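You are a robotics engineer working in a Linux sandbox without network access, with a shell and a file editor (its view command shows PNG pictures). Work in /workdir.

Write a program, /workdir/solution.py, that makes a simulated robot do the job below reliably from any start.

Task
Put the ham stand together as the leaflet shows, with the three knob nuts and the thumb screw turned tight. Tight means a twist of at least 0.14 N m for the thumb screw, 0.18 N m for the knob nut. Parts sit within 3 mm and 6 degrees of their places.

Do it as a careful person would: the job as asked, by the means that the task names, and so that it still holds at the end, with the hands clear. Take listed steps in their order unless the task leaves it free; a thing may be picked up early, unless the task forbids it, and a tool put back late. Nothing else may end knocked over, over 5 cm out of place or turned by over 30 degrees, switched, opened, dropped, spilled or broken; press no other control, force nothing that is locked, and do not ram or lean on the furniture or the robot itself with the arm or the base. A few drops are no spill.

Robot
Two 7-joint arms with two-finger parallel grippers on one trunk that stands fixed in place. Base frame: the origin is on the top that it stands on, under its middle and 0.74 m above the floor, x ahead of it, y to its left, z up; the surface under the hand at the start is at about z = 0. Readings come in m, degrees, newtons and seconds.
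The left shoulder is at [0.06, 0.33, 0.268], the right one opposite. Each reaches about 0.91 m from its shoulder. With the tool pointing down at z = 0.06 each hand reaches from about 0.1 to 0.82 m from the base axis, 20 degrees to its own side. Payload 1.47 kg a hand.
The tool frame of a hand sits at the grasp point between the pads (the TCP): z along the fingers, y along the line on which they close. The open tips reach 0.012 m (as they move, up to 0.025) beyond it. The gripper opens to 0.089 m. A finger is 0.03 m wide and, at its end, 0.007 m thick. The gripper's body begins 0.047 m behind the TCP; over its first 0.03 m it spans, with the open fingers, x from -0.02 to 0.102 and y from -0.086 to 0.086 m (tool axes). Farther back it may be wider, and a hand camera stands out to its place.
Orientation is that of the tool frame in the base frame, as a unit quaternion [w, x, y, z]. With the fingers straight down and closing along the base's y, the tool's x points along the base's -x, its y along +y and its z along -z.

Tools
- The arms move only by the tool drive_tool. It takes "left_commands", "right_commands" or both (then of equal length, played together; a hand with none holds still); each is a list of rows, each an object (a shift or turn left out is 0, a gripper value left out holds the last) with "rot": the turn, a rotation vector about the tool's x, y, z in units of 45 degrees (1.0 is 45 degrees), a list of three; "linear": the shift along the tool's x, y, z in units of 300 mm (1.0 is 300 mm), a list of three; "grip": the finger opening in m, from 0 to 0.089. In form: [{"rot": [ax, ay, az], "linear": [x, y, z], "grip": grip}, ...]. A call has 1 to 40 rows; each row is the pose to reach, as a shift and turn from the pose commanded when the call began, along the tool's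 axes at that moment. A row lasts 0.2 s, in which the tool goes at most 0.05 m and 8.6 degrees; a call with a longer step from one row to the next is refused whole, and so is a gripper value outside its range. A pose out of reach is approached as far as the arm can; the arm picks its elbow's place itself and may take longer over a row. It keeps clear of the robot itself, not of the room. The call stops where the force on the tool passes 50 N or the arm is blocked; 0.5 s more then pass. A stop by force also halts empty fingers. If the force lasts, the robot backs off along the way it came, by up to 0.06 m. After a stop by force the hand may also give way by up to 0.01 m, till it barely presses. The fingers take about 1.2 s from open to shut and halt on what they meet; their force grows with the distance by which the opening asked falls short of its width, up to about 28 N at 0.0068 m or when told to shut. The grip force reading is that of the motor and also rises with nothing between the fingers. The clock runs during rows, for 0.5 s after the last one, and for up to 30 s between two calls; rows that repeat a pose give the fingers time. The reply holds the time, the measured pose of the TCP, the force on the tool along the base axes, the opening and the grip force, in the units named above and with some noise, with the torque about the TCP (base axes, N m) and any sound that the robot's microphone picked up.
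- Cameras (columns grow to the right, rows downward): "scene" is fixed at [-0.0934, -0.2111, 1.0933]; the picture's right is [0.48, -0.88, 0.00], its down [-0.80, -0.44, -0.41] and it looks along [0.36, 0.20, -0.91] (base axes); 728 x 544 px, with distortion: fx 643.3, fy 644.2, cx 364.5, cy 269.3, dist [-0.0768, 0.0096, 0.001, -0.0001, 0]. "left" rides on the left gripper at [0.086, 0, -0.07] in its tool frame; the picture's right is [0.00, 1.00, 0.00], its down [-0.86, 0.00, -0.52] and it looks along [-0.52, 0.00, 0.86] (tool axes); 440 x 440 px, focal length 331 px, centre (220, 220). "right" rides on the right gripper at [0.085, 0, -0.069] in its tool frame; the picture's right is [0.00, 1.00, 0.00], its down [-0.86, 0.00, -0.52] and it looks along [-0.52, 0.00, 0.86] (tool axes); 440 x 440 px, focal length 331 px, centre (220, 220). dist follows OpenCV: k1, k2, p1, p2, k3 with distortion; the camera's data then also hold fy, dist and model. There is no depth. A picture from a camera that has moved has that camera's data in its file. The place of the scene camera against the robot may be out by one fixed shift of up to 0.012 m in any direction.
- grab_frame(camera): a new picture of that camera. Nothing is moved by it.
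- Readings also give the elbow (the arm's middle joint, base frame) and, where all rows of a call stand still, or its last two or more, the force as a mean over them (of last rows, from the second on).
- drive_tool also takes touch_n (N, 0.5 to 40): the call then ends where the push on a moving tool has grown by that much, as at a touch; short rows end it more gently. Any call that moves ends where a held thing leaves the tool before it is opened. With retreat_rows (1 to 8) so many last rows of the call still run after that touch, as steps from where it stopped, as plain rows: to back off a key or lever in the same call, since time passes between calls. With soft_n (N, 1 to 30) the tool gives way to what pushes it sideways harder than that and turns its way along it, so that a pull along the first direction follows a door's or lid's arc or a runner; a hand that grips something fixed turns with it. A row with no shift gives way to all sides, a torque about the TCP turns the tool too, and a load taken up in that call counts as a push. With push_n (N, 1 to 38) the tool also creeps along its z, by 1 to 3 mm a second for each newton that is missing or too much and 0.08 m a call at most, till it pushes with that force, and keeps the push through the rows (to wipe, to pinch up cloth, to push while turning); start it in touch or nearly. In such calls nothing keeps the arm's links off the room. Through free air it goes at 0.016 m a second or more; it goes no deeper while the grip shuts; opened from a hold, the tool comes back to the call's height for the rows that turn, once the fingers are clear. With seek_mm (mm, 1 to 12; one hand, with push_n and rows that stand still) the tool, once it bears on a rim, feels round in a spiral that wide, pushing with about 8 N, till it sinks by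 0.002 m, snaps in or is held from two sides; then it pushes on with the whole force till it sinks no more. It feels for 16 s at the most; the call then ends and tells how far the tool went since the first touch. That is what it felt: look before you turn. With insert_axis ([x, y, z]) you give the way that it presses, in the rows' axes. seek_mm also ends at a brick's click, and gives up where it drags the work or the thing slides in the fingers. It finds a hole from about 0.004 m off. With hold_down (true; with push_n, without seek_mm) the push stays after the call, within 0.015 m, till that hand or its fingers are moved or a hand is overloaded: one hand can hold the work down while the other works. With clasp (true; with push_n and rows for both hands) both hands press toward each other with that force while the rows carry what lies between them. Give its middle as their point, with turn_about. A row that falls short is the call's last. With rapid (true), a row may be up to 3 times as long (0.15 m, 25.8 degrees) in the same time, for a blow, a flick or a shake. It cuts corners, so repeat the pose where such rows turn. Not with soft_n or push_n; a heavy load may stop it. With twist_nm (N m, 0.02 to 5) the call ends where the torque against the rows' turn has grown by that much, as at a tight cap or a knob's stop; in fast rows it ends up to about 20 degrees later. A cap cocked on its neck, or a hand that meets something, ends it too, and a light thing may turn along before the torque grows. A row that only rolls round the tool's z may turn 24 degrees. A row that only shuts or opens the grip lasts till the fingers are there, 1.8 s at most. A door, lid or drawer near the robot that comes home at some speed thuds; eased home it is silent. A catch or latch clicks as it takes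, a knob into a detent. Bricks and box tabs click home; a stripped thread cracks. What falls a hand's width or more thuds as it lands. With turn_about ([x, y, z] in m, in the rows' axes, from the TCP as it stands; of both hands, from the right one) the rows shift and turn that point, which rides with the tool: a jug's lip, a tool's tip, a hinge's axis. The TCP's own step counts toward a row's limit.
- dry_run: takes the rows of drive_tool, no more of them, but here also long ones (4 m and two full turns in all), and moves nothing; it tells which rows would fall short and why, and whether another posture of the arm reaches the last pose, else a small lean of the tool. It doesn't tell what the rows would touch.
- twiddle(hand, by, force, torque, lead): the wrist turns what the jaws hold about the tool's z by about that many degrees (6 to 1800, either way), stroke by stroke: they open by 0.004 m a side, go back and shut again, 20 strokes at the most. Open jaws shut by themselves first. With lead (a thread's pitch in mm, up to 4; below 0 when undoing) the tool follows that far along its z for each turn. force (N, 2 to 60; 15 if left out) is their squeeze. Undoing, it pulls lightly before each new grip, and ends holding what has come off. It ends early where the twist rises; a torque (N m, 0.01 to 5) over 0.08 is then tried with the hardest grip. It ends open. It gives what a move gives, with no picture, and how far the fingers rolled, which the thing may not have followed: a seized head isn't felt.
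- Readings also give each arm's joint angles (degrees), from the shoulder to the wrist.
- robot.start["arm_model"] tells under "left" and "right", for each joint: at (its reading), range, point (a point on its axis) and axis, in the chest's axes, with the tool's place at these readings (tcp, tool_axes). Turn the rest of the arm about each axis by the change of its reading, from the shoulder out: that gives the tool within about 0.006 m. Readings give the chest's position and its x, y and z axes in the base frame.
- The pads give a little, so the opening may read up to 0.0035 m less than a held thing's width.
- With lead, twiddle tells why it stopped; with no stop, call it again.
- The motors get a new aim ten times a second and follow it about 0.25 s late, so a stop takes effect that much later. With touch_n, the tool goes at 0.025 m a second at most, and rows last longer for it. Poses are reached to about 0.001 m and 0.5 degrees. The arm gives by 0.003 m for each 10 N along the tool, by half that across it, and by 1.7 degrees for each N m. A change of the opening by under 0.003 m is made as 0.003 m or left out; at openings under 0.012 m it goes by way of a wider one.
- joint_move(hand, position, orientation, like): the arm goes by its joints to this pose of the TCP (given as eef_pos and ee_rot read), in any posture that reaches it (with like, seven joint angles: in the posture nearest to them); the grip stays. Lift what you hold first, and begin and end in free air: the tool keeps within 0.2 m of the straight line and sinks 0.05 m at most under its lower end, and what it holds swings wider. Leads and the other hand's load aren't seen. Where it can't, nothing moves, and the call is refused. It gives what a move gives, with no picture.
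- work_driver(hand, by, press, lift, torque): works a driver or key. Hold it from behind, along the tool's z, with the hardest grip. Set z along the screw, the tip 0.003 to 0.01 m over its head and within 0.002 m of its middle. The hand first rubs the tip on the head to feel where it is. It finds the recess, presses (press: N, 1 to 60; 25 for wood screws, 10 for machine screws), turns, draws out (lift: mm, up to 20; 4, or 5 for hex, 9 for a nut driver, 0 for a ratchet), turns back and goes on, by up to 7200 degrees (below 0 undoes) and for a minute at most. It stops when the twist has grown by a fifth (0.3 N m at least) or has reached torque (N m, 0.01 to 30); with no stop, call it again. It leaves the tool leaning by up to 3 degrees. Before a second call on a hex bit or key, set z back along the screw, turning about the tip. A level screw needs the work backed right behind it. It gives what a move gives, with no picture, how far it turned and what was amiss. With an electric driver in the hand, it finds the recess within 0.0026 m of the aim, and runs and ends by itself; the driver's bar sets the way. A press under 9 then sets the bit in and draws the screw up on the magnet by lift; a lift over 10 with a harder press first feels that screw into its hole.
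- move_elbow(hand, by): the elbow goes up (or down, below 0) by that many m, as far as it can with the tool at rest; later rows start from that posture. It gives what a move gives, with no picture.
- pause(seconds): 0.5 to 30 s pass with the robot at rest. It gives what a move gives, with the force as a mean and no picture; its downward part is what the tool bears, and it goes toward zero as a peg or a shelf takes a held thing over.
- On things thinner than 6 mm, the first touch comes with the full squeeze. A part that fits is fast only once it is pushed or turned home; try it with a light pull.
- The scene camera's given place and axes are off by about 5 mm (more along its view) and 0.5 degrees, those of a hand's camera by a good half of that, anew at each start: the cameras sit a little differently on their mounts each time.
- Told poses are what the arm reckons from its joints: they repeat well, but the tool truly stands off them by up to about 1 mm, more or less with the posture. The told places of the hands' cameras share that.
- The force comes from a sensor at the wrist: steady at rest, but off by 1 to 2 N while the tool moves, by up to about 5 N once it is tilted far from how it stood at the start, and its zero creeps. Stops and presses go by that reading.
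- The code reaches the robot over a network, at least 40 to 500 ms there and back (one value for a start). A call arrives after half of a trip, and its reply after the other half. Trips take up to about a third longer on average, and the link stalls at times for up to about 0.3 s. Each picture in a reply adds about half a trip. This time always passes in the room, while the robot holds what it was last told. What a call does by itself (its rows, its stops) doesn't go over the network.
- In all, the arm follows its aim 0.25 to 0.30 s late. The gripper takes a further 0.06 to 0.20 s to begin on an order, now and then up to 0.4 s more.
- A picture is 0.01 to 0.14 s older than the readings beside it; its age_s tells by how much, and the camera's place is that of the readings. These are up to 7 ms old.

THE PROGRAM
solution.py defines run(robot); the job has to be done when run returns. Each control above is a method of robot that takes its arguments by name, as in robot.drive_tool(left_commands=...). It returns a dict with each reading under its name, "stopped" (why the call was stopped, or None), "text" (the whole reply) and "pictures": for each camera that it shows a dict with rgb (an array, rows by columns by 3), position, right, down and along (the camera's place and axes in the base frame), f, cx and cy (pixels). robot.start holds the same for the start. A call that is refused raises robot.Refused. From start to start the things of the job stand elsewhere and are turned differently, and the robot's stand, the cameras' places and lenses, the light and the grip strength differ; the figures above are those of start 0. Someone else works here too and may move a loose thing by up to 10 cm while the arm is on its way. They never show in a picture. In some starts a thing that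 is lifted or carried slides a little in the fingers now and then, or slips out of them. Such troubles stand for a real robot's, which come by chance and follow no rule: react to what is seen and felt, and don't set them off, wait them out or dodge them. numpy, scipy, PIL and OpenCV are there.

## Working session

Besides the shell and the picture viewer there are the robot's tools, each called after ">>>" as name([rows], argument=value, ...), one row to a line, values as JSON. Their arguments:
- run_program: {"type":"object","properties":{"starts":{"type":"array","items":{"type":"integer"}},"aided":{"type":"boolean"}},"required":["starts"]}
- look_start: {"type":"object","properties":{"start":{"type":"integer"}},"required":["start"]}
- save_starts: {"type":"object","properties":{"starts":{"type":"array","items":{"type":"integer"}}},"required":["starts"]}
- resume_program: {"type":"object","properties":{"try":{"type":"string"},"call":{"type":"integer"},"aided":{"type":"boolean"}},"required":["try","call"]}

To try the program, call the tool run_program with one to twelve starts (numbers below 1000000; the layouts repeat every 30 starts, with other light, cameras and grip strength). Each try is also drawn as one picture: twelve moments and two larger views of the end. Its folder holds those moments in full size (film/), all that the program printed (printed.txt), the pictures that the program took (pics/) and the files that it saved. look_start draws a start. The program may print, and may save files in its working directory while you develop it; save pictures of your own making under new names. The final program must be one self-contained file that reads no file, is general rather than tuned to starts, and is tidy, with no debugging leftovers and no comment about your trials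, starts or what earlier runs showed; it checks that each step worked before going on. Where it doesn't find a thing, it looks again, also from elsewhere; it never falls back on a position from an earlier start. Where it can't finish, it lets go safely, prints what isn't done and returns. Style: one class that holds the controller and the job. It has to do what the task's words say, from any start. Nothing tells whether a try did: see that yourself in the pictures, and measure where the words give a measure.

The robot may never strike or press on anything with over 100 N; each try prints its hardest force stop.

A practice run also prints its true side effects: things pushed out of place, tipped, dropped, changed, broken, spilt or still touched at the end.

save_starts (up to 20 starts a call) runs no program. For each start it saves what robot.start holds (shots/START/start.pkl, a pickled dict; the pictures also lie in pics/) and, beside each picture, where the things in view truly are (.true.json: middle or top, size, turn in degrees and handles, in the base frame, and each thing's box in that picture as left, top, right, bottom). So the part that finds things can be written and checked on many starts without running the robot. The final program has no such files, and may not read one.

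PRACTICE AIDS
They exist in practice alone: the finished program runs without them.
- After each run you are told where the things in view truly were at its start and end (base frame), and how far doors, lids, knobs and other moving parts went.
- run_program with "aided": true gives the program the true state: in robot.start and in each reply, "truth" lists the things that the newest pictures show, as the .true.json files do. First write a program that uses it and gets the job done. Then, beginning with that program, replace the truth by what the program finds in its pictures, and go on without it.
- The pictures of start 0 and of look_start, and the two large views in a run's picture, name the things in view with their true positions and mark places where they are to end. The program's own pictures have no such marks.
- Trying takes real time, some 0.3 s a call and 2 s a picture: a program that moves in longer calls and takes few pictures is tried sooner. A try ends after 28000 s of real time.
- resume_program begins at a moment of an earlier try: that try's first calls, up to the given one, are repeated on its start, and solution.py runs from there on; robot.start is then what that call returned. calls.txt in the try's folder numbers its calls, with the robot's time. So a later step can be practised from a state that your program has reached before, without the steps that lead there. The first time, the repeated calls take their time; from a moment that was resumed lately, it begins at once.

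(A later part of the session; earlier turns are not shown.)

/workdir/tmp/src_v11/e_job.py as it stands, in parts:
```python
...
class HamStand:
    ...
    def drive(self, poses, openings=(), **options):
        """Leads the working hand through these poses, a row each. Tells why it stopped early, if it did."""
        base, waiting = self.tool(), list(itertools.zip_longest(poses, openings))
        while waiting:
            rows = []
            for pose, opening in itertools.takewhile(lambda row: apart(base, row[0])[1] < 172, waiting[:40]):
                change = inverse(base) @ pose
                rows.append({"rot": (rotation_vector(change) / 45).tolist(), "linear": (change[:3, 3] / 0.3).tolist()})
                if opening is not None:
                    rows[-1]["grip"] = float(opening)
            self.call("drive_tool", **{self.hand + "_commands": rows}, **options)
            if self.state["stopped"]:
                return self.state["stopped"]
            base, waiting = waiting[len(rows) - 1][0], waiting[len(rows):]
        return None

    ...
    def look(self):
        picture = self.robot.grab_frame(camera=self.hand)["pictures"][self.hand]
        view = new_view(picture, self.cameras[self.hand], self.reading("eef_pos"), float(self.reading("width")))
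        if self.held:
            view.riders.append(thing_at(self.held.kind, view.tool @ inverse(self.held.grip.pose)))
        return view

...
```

View /workdir/runs/031_start371/film.png

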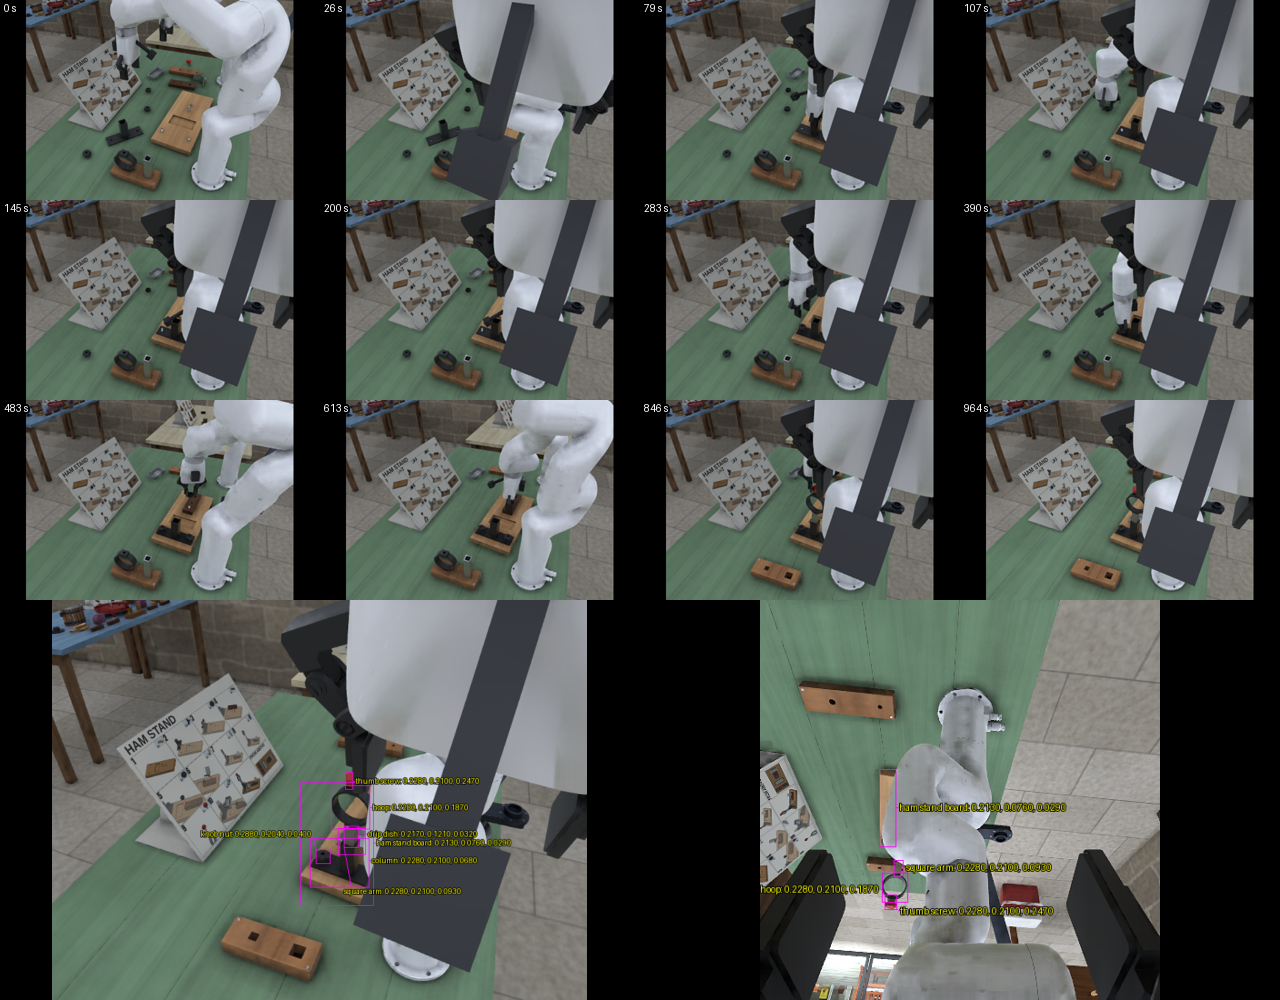

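```bash
cd /workdir; ls runs/031_start371/pics/*.png | tail -5; python3 - <<'E'
import glob,cv2,numpy as np,os
P=sorted(glob.glob('/workdir/runs/031_start371/pics/*.png'),key=lambda p:int(os.path.basename(p).split('_')[0]))[-3:]
cv2.imwrite('/workdir/tmp/a.png',np.hstack([cv2.imread(p) for p in P]))
E
awk '{print $1,$2,$4}' runs/031_start378/calls.txt | sed -n 425,490p | tr '\n' ';' | sed 's/drive_tool/d/g; s/grab_frame/PIC/g'
```

```text
runs/031_start371/pics/435_right.png
runs/031_start371/pics/441_right.png
runs/031_start371/pics/443_right.png
runs/031_start371/pics/449_right.png
runs/031_start371/pics/456_right.png
425 914.9 d;426 918.1 joint_move;427 918.2 PIC;428 922.9 d;429 922.9 PIC;430 927.3 d;431 930.9 d;432 931.0 PIC;433 932.1 d;434 934.3 d;435 942.5 d;436 950.9 d;437 953.1 d;438 953.9 d;439 958.1 d;440 959.5 d;441 960.4 d;442 961.4 d;443 962.4 d;444 963.5 d;445 964.5 d;446 965.5 d;447 966.5 d;448 967.5 d;449 968.4 d;450 969.4 d;451 970.8 d;452 979.4 d;453 987.8 d;454 997.6 d;455 1006.0 d;456 1014.5 d;457 1015.9 d;458 1017.1 d;459 1018.9 d;460 1020.3 d;461 1021.3 d;462 1022.2 d;463 1023.2 d;464 1024.2 d;465 1025.2 d;466 1026.2 d;467 1027.2 d;468 1028.2 d;469 1029.2 d;470 1030.1 d;471 1031.3 d;472 1032.9 d;473 1034.3 d;474 1035.3 d;475 1036.3 d;476 1036.3 PIC;477 1039.2 d;478 1039.3 PIC;479 1040.7 d;480 1042.1 d;481 1042.2 PIC;482 1046.0 d;483 1047.3 joint_move;484 1049.4 joint_move;485 1051.1 joint_move;486 1054.9 d;487 1058.5 d;488 1060.1 joint_move;489 1060.2 PIC;490 1061.5 d;
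```

View /workdir/tmp/a.png

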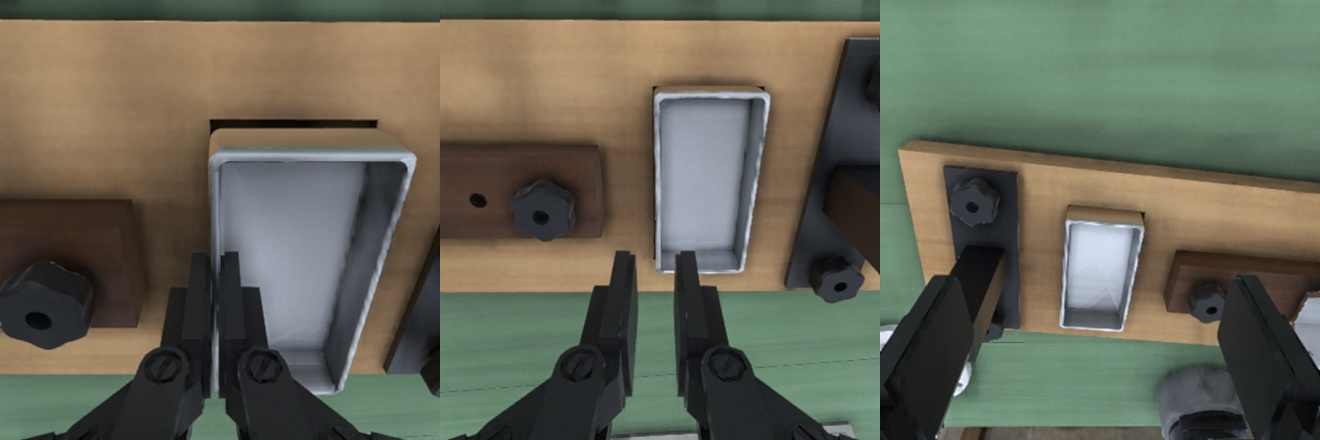

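```bash
cd /workdir; ls; wc -l solution.py; md5sum solution.py; ls tmp/src_v11; diff -rq src tmp/src_v11; cat dev/build.sh; ls -d */ ; ls runs 2>/dev/null | tail -20
```

```text
dev
pics
runs
shots
solution.py
src
start0
tmp
1795 solution.py
9e904a7ab8bf7893034138af139198d5  solution.py
a_geometry.py
b_shapes.py
c_vision.py
d_arms.py
e_job.py
#!/bin/bash
cd /workdir
python3 - "$@" <<'P'
import sys
t='\n\n'.join(open(f'/workdir/src/{n}.py').read().strip('\n')+'\n' for n in('a_geometry','b_shapes','c_vision','d_arms','e_job'))
for extra in sys.argv[1:]: t+=open(f'/workdir/dev/{extra}.py').read()
open('/workdir/solution.py','w').write(t); compile(t,'solution.py','exec'); print(len(t.splitlines()),'lines')
P
dev/
pics/
runs/
shots/
src/
start0/
tmp/
030_start330
030_start332
030_start333
030_start336
030_start340
030_start343
030_start346
030_start352
031_start360
031_start361
031_start362
031_start363
031_start365
031_start368
031_start371
031_start372
031_start373
031_start375
031_start376
031_start378
```

```bash
cd /workdir; sed -n 1,420p solution.py
```

```text
"""Puts the ham stand together as its leaflet shows.

The hand cameras find each part by its outline and its edges. A part is picked with a grip that
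also fits at its place (by way of the table if there is none), set in by touch and checked by eye.
Poses are 4 x 4 matrices in the base frame, in metres; shapes are written in millimetres.
"""
import contextlib
import functools
import itertools
import math
from types import SimpleNamespace as Record

import cv2
import numpy as np
from scipy import fft
from scipy.spatial import ConvexHull
from scipy.spatial.transform import Rotation

MM = 0.001
HANDS = ("left", "right")
EYE = np.eye(4)


# ------------------------------------------------------------------------------------------ poses

def shift(x=0.0, y=0.0, z=0.0):
    pose = np.eye(4)
    pose[:3, 3] = x, y, z
    return pose


def turn(x=0.0, y=0.0, z=0.0):
    """The pose of a rotation vector in degrees."""
    pose = np.eye(4)
    pose[:3, :3] = cv2.Rodrigues(np.radians([x, y, z]))[0]
    return pose


def frame(axes, origin):
    """The pose with these three axes, made exactly square."""
    left, _, right = np.linalg.svd(np.transpose(axes))
    pose = shift(*origin)
    pose[:3, :3] = left @ right
    return pose


def inverse(pose):
    return np.linalg.inv(pose)


def moved(pose, points):
    return points @ pose[:3, :3].T + pose[:3, 3]


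def rotation_vector(pose):
    """A pose's rotation vector in degrees."""
    return Rotation.from_matrix(pose[:3, :3]).as_rotvec(degrees=True)


def apart(one, other):
    """The distance and the angle between two poses."""
    step = inverse(one) @ other
    return np.linalg.norm(step[:3, 3]), np.linalg.norm(rotation_vector(step))


def heading(pose):
    return math.degrees(math.atan2(pose[1, 0], pose[0, 0]))


def swung(pose, point, z, x=0.0, y=0.0):
    """The pose turned about a point, by a rotation vector in the base's axes."""
    return shift(*point) @ turn(x, y, z) @ shift(*-point) @ pose


def between(one, other, count):
    """Poses that lead in a straight line to the other pose, without the first."""
    step = inverse(one) @ other
    spin = rotation_vector(step)
    return [one @ shift(*step[:3, 3] * k / count) @ turn(*spin * k / count) for k in range(1, count + 1)]


def unit(vectors):
    return vectors / np.maximum(np.linalg.norm(vectors, axis=-1, keepdims=True), 1e-12)


# ----------------------------------------------------------------------------------------- shapes

def oblong(width, length, x=0.0, y=0.0):
    return np.array([[-1, -1], [1, -1], [1, 1], [-1, 1]]) * (width / 2, length / 2) + (x, y)


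def circle(diameter, x=0.0, y=0.0, sides=12, lobe=0.0):
    angle = np.arange(sides) * 2 * np.pi / sides
    radius = diameter / 2 - lobe * np.cos(6 * angle)
    return np.c_[x + radius * np.cos(angle), y + radius * np.sin(angle)]


def level(outline, z):
    return np.c_[outline, np.full(len(outline), z)] * MM


def lofted(layers, place=EYE, seen=True, plain=True):
    """A convex solid through level outlines, each with its height.

    seen tells whether its edges show as modelled, plain whether it has the thing's main colour.
    """
    rings = np.array([moved(place, level(outline, z)) for outline, z in layers])
    ahead, up = np.roll(rings, -1, 1), np.broadcast_to(place[:3, 2], rings[:1].shape)
    sides = unit(np.cross((ahead - rings)[:-1], np.diff(rings, axis=0)))
    around = np.concatenate([-up, sides, up])
    edges = [*zip(*(one.reshape(-1, 3) for one in (rings, ahead, around[:-1], around[1:]))),
             *zip(*(one.reshape(-1, 3) for one in (rings[:-1], rings[1:], np.roll(sides, 1, 1), sides)))]
    outlines = [*np.stack([rings[:-1], ahead[:-1], ahead[1:], rings[1:]], 2).reshape(-1, 4, 3), rings[0], rings[-1]]
    normals = [*sides.reshape(-1, 3), -up[0, 0], up[0, 0]]
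    return Record(corners=np.vstack(rings), edges=edges if seen else [],
                  planes=np.array([[*normal, -normal @ outline[0]] for outline, normal in zip(outlines, normals)]),
                  faces=[(outline, normal, plain) for outline, normal in zip(outlines, normals)])


def prism(outline, low, high, top=None, place=EYE, seen=True, plain=True):
    return lofted([(outline, low), (outline if top is None else top, high)], place, seen, plain)


def mark(outline, z, facing=1):
    """The edges of a figure on a level face, such as the mouth of a hole."""
    points, normal = level(outline, z), np.array([0.0, 0.0, facing])
    return [(points[k - 1], points[k], normal, normal) for k in range(len(points))]


def holes(places, low, high):
    rims = [circle(diameter, x, y) for diameter, x, y in places]
    return [edge for rim in rims for edge in mark(rim, high) + mark(rim, low, -1)]


def depth_outside(planes, points):
    """How far each point lies outside each convex solid (below 0: inside)."""
    flat = planes.reshape(-1, 4)
    return (points @ flat[:, :3].T + flat[:, 3]).reshape(len(points), *planes.shape[:2]).max(2)


def lying(corners, down):
    """The pose of a thing with these corners that stands on the level, its middle over the origin, with this direction down."""
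    across = np.eye(3)[np.argmin(np.abs(down[:2]) + (0, 1e-3))]
    across = unit(across - down * (across @ down))
    pose = inverse(frame([across, np.cross(-down, across), -down], (corners.min(0) + corners.max(0)) / 2))
    return shift(z=-moved(pose, corners)[:, 2].min()) @ pose


def shape(colour, solids, marks=(), rests=((0, 0, -1),), turns=1, over=False, spacing=5.0, trim=None, brinks=()):
    """A thing made of convex solids, with a main colour and maybe another for its trim.

    rests are the directions that can point down when it lies loose, brinks those from which it tips
    over into a more upright rest; turns is how often it looks alike in one turn about its z, over
    whether it is the same upside down. Its edges are kept as samples: point, direction, the normals
    of the two faces, the length stood for, and whether the edge shows only as a contour.
    """
    most = max(len(solid.planes) for solid in solids)
    planes = np.array([np.resize(solid.planes, (most, 4)) for solid in solids])
    samples = []
    for start, end, one, other in [edge for solid in solids for edge in solid.edges] + list(marks):
        length = np.linalg.norm(end - start)
        count = max(1, round(length / (spacing * MM)))
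        for along in (np.arange(count) + 0.5) / count:
            samples.append(np.r_[start + along * (end - start), unit(end - start), one, other,
                                 length / count, one is not other and one @ other > 0.8])
    samples = np.array(samples)
    for own, other in ((samples[:, 6:9], samples[:, 9:12]), (samples[:, 9:12], samples[:, 6:9])):
        inward = unit((own * other).sum(1, keepdims=True) * own - other)
        probes = samples[:, :3] + 0.2 * MM * own + 0.4 * MM * inward
        samples[depth_outside(planes, probes).min(1) < 0, 12] = 0
    samples = samples[samples[:, 12] > 0]
    corners = np.vstack([solid.corners for solid in solids])
    middle = (corners.min(0) + corners.max(0)) / 2
    hull = ConvexHull(corners).equations[:, :3]
    rests = [lying(corners, hull[np.argmax(hull @ down)]) for down in rests]
    twins = [swung(turn(z=-360 * k / turns), middle, 0, flip) for flip in (0, 180)[:1 + over] for k in range(turns)]
    rings, normals, plain = zip(*[face for solid in solids for face in solid.faces])
    return Record(colour=colour, trim=trim, solids=[solid.corners for solid in solids], planes=planes, edges=samples,
                  corners=corners, middle=middle, radius=np.linalg.norm(corners - middle, axis=1).max(),
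                  rings=np.vstack(rings), ends=np.cumsum([0] + [len(ring) for ring in rings]),
                  centres=np.array([ring.mean(0) for ring in rings]), normals=np.array(normals),
                  plain=np.array(plain), turns=turns, twins=twins,
                  rests=rests, brinks=[lying(corners, unit(np.array(down))) for down in brinks])


def pin(diameter, length, plain=True):
    """A round pin whose lower end is tapered."""
    return [prism(circle(diameter - 2.5), 0, 2, circle(diameter), seen=False, plain=plain),
            prism(circle(diameter), 2, length, plain=plain)]


ACROSS = frame([(0, 1, 0), (0, 0, 1), (1, 0, 0)], (0, 0, 0))  # outlines in y and z, drawn out along x


def hoop_shape():
    outer, inner = circle(78.2, 0, 69.5, 24), circle(70.0, 0, 69.5, 24)
    ring = [prism(np.array([outer[k - 1], outer[k], inner[k], inner[k - 1]]), -11, 11, place=ACROSS)
            for k in range(24)]
    return shape("black", ring + [prism(oblong(22, 26), 104.5, 114), prism(oblong(22, 26), 26, 34.5),
                                  prism(oblong(14, 14), 0, 26)],
                 mark(circle(8.2), 114), [(1, 0, 0)], turns=2)


def cradle_shape():
    wing = np.array([[14.6, 26], [49.6, 58], [46.9, 61], [13.1, 30]])
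    base = np.array([[-14.6, 26], [14.6, 26], [13.1, 30], [-13.1, 30]])
    sheet = [prism(part, -22, 22, place=ACROSS) for part in (wing, base, wing[::-1] * (-1, 1))]
    return shape("mirror", sheet + [prism(circle(24), 19, 26)] + pin(12, 19),
                 rests=[(0, 0, -1), (0, 1, -0.8), (1, 0, 0), (0, 0, 1)], turns=2, brinks=[(0, 1, -0.01)])


def dish_shape():
    outer, inner = oblong(55.6, 109.6), oblong(51, 105)
    walls = [prism(np.array([outer[k - 1], outer[k], inner[k], inner[k - 1]]), 2, 24) for k in range(4)]
    return shape("mirror", walls + [prism(outer, 0, 2)], rests=[(0, 0, -1), (0, 0, 1), (1, 0, 0), (0, 1, 0)],
                 turns=2, spacing=7)


def knob(low, high, across, lobe=1.1, inset=2.64, bevel=1.9):
    """A six-lobed head with bevelled ends; only its round core hides what lies behind it."""
    side = circle(across, sides=36, lobe=lobe)
    end = side * (1 - inset / across)
    head = lofted([(end, low), (side, low + bevel), (side, high - bevel), (end, high)])
    head.planes = prism(circle(across - inset - 2 * lobe), low, high).planes
    return head


STUDS = ((-135, -60), (-135, 60), (40, 0))
LEAN = shift(y=-0.095) @ turn(x=-30)
SHAPES = {
    "board": shape("wood", [prism(oblong(380, 170), 0, 26)]
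                   + [prism(circle(8, x, y, 6), 26, top, seen=False)
                      for (x, y), top in zip(STUDS + ((80, 0),), (43, 43, 58, 39))],
                   mark(oblong(58.3, 112.3, -45), 26), spacing=8),
    "leaflet": shape("grey", [prism(oblong(420, 4), 0, 303, place=LEAN),
                              prism(oblong(420, 190), 0, 1, seen=False)], spacing=15),
    "rack": shape("orange", [prism(oblong(170, 60), 0, 32)], turns=2, spacing=8),
    "tray": shape("orange", [prism(oblong(200, 60), 0, 24)], mark(circle(14, 35), 24) + mark(circle(10, -70), 24),
                  spacing=8),
    "column": shape("black", [prism(oblong(50, 156), 0, 5), prism(oblong(30, 30), 5, 85)],
                    holes([(8.8, 0, -60), (8.8, 0, 60)], 0, 5) + mark(oblong(23, 23), 85) + mark(oblong(30.2, 30.2), 5),
                    [(0, 0, -1), (1, 0, 0.13), (0, 1, 0.8)], turns=2),
    "block": shape("brown", [prism(oblong(150, 50), 0, 20)], holes([(9, -50, 0), (9, -10, 0), (13, 45, 0)], 0, 20),
                   [(0, 0, -1), (0, 1, 0)], over=True),
    "cradle": cradle_shape(),
    "arm": shape("mirror", [prism(oblong(22, 22), 0, 125)], mark(oblong(15, 15), 125) + mark(oblong(15, 15), 0, -1),
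                 [(0, 0, -1), (1, 0, 0)], turns=4, over=True, spacing=4),
    "hoop": hoop_shape(),
    "dish": dish_shape(),
    "nut": shape("black", [knob(6, 19, 29.7), prism(circle(16.3), 0, 6, plain=False)], holes([(8.8, 0, 0)], 0, 19),
                 [(0, 0, -1), (0, 0, 1), (0, 1, 0)], turns=6, trim="brass"),
    "screw": shape("red", [knob(24, 38, 31.8), prism(circle(16.3), 16, 24, plain=False)] + pin(7.7, 16, plain=False),
                   rests=[(0, 0, -1), (0, 1, -0.5), (0, 1, 0), (0, 0, 1)], turns=6),
    "pole": shape("black", [prism(circle(96), 0, 85), prism(oblong(175, 60, -23), 85, 120),
                            prism(circle(40, -15), 120, 900, circle(40, -230))], spacing=50),
    "mount": shape("grey", [prism(circle(132), 0, 15), prism(circle(100), 15, 150), prism(circle(125), 150, 330),
                            prism(oblong(50, 60, -65), 15, 60)], spacing=50),
    "upper arm": shape("grey", [prism(circle(290) * (0.45, 1), 195, 345), prism(circle(160), 300, 560, circle(180, 35))],
                       spacing=50),
    "forearm": shape("grey", [prism(oblong(500, 220, 190), 520, 900)], spacing=50),
}


def thing_at(kind, pose, sunk=0.0):
    """A thing of the room. sunk is how deep it stands in a socket."""
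    return Record(kind=kind, shape=SHAPES[kind], pose=pose, sunk=sunk, lost=False)


def finger_reach(width):
    """How far the fingertips stand beyond the TCP at this opening."""
    return math.sqrt(0.055 ** 2 - (width / 2 - 0.009) ** 2) - 0.0299


def knuckle(width):
    """Where the outer knuckle's elbow is, as the tool's y and z."""
    widths = (0, 0.031, 0.089)
    return np.interp(width, widths, (0.045, 0.056, 0.077)), np.interp(width, widths, (-0.04, -0.046, -0.069))


@functools.lru_cache(maxsize=64)
def finger_shape(width):
    """Both fingers in the tool frame, with the edges that the hand's own camera sees against the room."""
    inner, tip = width / 2 / MM, finger_reach(width) / MM
    outline = np.array([[(-14, -0.2, -33), (-14, -0.2, -6)], [(-10, -0.2, -1.75), (9, -0.2, -1.75)],
                        [(14.3, 2.8, -0.7), (14.3, 5.6, -0.7)], [(15, 7.7, -16), (15, 7.7, -4)]]) + (0, inner, tip)
    seen = unit(np.array([1.0, 0.0, -1.0]))
    solids = []
    for side in (EYE, turn(z=180)):
        solids += [prism(oblong(28, 7.6, 0, inner + 3.7), tip - 39, tip - 1.6, place=side, seen=False),
                   prism(oblong(30, 16, 0, inner + 9), tip - 48, tip - 5, oblong(18, 10, 0, inner + 6), side, seen=False),
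                   prism(oblong(30, 5.5, 0, inner + 4.9), tip - 39, tip - 0.7, place=side, seen=False),
                   prism(oblong(34, 50, 0, knuckle(width)[0] / MM - 15), tip - 72, tip - 41, oblong(32, 17, 0, inner + 10.5),
                         side, seen=False)]
    marks = [(*line * (MM, side * MM, MM), seen, seen) for line in outline for side in (1, -1)]
    return shape("black", solids, marks, spacing=1.5)


# ----------------------------------------------------------------------------------------- seeing

# Log red / green, log blue / green and a range of log brightness, all against the table's green.
PALETTE = (("green", 0.0, 0.0, -0.9, 0.5), ("black", 0.19, 0.24, -4.0, -0.45), ("black", 0.08, 0.08, -4.0, -1.15),
           ("grey", 0.21, 0.21, -0.25, 2.0), ("wood", 0.43, -0.09, 0.05, 1.0), ("orange", 0.51, -0.1, -1.5, -0.15),
           ("brown", 0.51, 0.03, -1.5, -0.35), ("red", 0.85, 0.2, -1.5, 0.5), ("brass", 0.43, -0.4, -1.3, 0.6))
ALIKE = {"mirror": {"grey": 1.0}, "grey": {"grey": 1.0, "wood": 0.6, "orange": 0.6, "brown": 0.6, "black": 0.6},
         "wood": {"wood": 1.0, "orange": 0.6}, "orange": {"orange": 1.0, "wood": 0.7, "brown": 0.7},
         "brown": {"brown": 1.0, "orange": 0.8}, "black": {"black": 1.0}, "red": {"red": 1.0}}
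STANDS_OUT = {"mirror": ("wood", "orange", "brown"), "brown": ("wood", "orange"), "orange": ("wood", "orange"),
              "black": ("wood", "orange", "brown", "mirror"), "red": ("wood", "orange", "brown", "mirror", "black")}
# Turns after which a thing looks nearly, but not quite, the same: of the hoop about its ring's axis, and end for end.
RING_TURNS = [shift(z=0.0695) @ turn(x=angle) @ shift(z=-0.0695) for angle in range(0, 360, 10)]
REVERSALS = {"board": turn(z=180), "tray": turn(z=180), "block": turn(z=180), "hoop": RING_TURNS[18]}
FAINT = 0.016  # the step in felt brightness that counts as half an edge
CELL = 0.004  # of the map of the table
CORNER = np.array([-0.2, -1.0])
CELLS = (275, 500)


def spread(x, y, z, about_x, about_y, about_z):
    """How unsure a pose is, from millimetres and degrees."""
    return np.r_[np.array([x, y, z]) * MM, np.radians([about_x, about_y, about_z])]


def log_light(rgb):
    return np.log(cv2.GaussianBlur(rgb.astype(np.float32), (0, 0), 0.8) + 5)


def table_light(views):
    """The log colour of the table, which is the greenest fifth of these views."""
    light = np.vstack([log_light(view.rgb).reshape(-1, 3)[::7] for view in views])
    green = light @ (-1, 2, -1)
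    return np.median(light[green > np.percentile(green, 80)], 0)


def colour_shares(view):
    """For each colour of the palette, how likely each pixel has it; also how likely it is darker than a shadow."""
    light = log_light(view.rgb) - view.camera.table
    red, blue, bright = np.minimum(light[..., 0] - light[..., 1], 0.85), light[..., 2] - light[..., 1], light.mean(2)
    misfits = np.array([((red - a) ** 2 + (blue - b) ** 2) / 0.06 ** 2 + (bright - np.clip(bright, low, high)) ** 2 / 0.1 ** 2
                        for _, a, b, low, high in PALETTE])
    odds = np.exp((misfits.min(0) - misfits) / 2)
    shares = {"dark": np.clip(-1 - bright / 0.4, 0, 1)}
    for (colour, *_), share in zip(PALETTE, odds / odds.sum(0)):
        shares[colour] = shares.get(colour, 0) + share
    return shares


def eye_pose(view):
    return view.told @ view.camera.error


def projected(view, points):
    """The pixels of these points, and their depths."""
    seen = moved(inverse(eye_pose(view)), points)
    return seen[..., :2] / np.maximum(seen[..., 2:], 0.01) * view.focal + view.centre, seen[..., 2]


def flattened(view, picture, corner, cell, size, height):
    """A picture of this view laid onto the level plane at a height; columns run along x, rows along y."""
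    plane = inverse(eye_pose(view)) @ [[cell, 0, corner[0]], [0, cell, corner[1]], [0, 0, height], [0, 0, 1]]
    lens = np.array([[view.focal, 0, view.centre[0]], [0, view.focal, view.centre[1]], [0, 0, 1]])
    flat = cv2.warpPerspective(picture, lens @ plane[:3], size, flags=cv2.INTER_LINEAR | cv2.WARP_INVERSE_MAP)
    flat[plane[2, 0] * np.arange(size[0]) + plane[2, 1] * np.arange(size[1])[:, None] + plane[2, 2] < 0.01] = 0
    return flat


def silhouette(view, solids, margin):
    """The pixels that these convex solids cover, each given by its corners."""
    mask = np.zeros(view.rgb.shape[:2], np.uint8)
    for corners in solids:
        pixels, depth = projected(view, corners)
        if depth.min() > 0:
            cv2.fillConvexPoly(mask, cv2.convexHull(np.round(pixels).astype(np.int32)), 1)
    return cv2.dilate(mask, np.ones((2 * margin + 1,) * 2)) > 0


def table_map(views):
    """Which cells of the map show the bare table in these views."""
    green = sum(flattened(view, colour_shares(view)["green"], CORNER, CELL, CELLS, 0.0) > 0.7 for view in views)
    return cv2.morphologyEx((green > 0).astype(np.uint8), cv2.MORPH_OPEN, np.ones((7, 7)))


def table_outline(bare):
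    """The convex outline of the table, from the large patches of its map."""
    _, labels, stats, _ = cv2.connectedComponentsWithStats(bare)
    large = 1 + np.flatnonzero(stats[1:, cv2.CC_STAT_AREA] > 0.1 * stats[1:, cv2.CC_STAT_AREA].max())
    return cv2.convexHull(cv2.findNonZero(np.isin(labels, large).astype(np.uint8)))[:, 0] * CELL + CORNER


def evidence(view, model, known, outline):
    """For each pixel: what it says for the thing's main colour, for its trim and just beside it, and whether it counts."""
    eye = eye_pose(view)
    rows, columns = np.indices(view.rgb.shape[:2])
    rays = np.dstack([columns - view.centre[0], rows - view.centre[1], np.full(rows.shape, view.focal)]) @ eye[:3, :3].T
    ground = (eye[:2, 3] + rays[..., :2] * eye[2, 3] / np.maximum(-rays[..., 2:], 1e-3) - CORNER) / CELL
    table = cv2.fillConvexPoly(np.zeros(CELLS[::-1], np.uint8), np.round((outline - CORNER) / CELL).astype(np.int32), 1)
    counts = cv2.remap(table, ground.astype(np.float32), None, cv2.INTER_NEAREST) > 0
    colours, colour, trim = view.colours, model.colour, view.colours.get(model.trim, np.zeros(rows.shape))
    own, bare = sum(share * colours[name] for name, share in ALIKE[colour].items()), colours["green"]
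    for thing in known + view.riders:
        solids, backdrop = [moved(thing.pose, corners) for corners in thing.shape.solids], thing.shape.colour
        if backdrop not in STANDS_OUT.get(colour, ("wood",)):
            counts &= ~silhouette(view, solids, 2) | (trim * (thing.shape is not model) > 0.5)
        elif backdrop in ("mirror", "black"):
            counts &= ~silhouette(view, solids, 2) | (own > 0.5)
        else:
            dull = colours["orange"] + colours["brown"] * (colour != "brown" or backdrop != "wood")
            wooden = silhouette(view, solids, 2) * (colours["wood"] + dull)
            if backdrop == "wood" and colour in ("black", "brown"):  # dark things take on the hue of its bright top
                tinged = silhouette(view, [solids[0][4:]], 0) * dull * colours["dark"]
                own, wooden = np.maximum(own, tinged), wooden - tinged
            own, bare = own * (1 - wooden), np.maximum(bare, wooden)
    near = cv2.dilate(own, np.ones((3, 3)))
    clues = [1.3 * near - 0.7 * bare * (1 - near) - 0.3 - trim, 1.5 * trim, -own - trim, np.ones(own.shape)]
    return (np.dstack(clues) * counts[..., None]).astype(np.float32)


def likely_spots(model, views, clues, heights):
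    """The four points, at these heights, where the views agree best on a patch of this thing's colour."""
    maps = [sum(flattened(view, clue, CORNER, CELL, CELLS, height) for view, clue in zip(views, clues)) for height in heights]
    shares = [-one[..., 2] / np.maximum(one[..., 3], 2) for one in maps]
```

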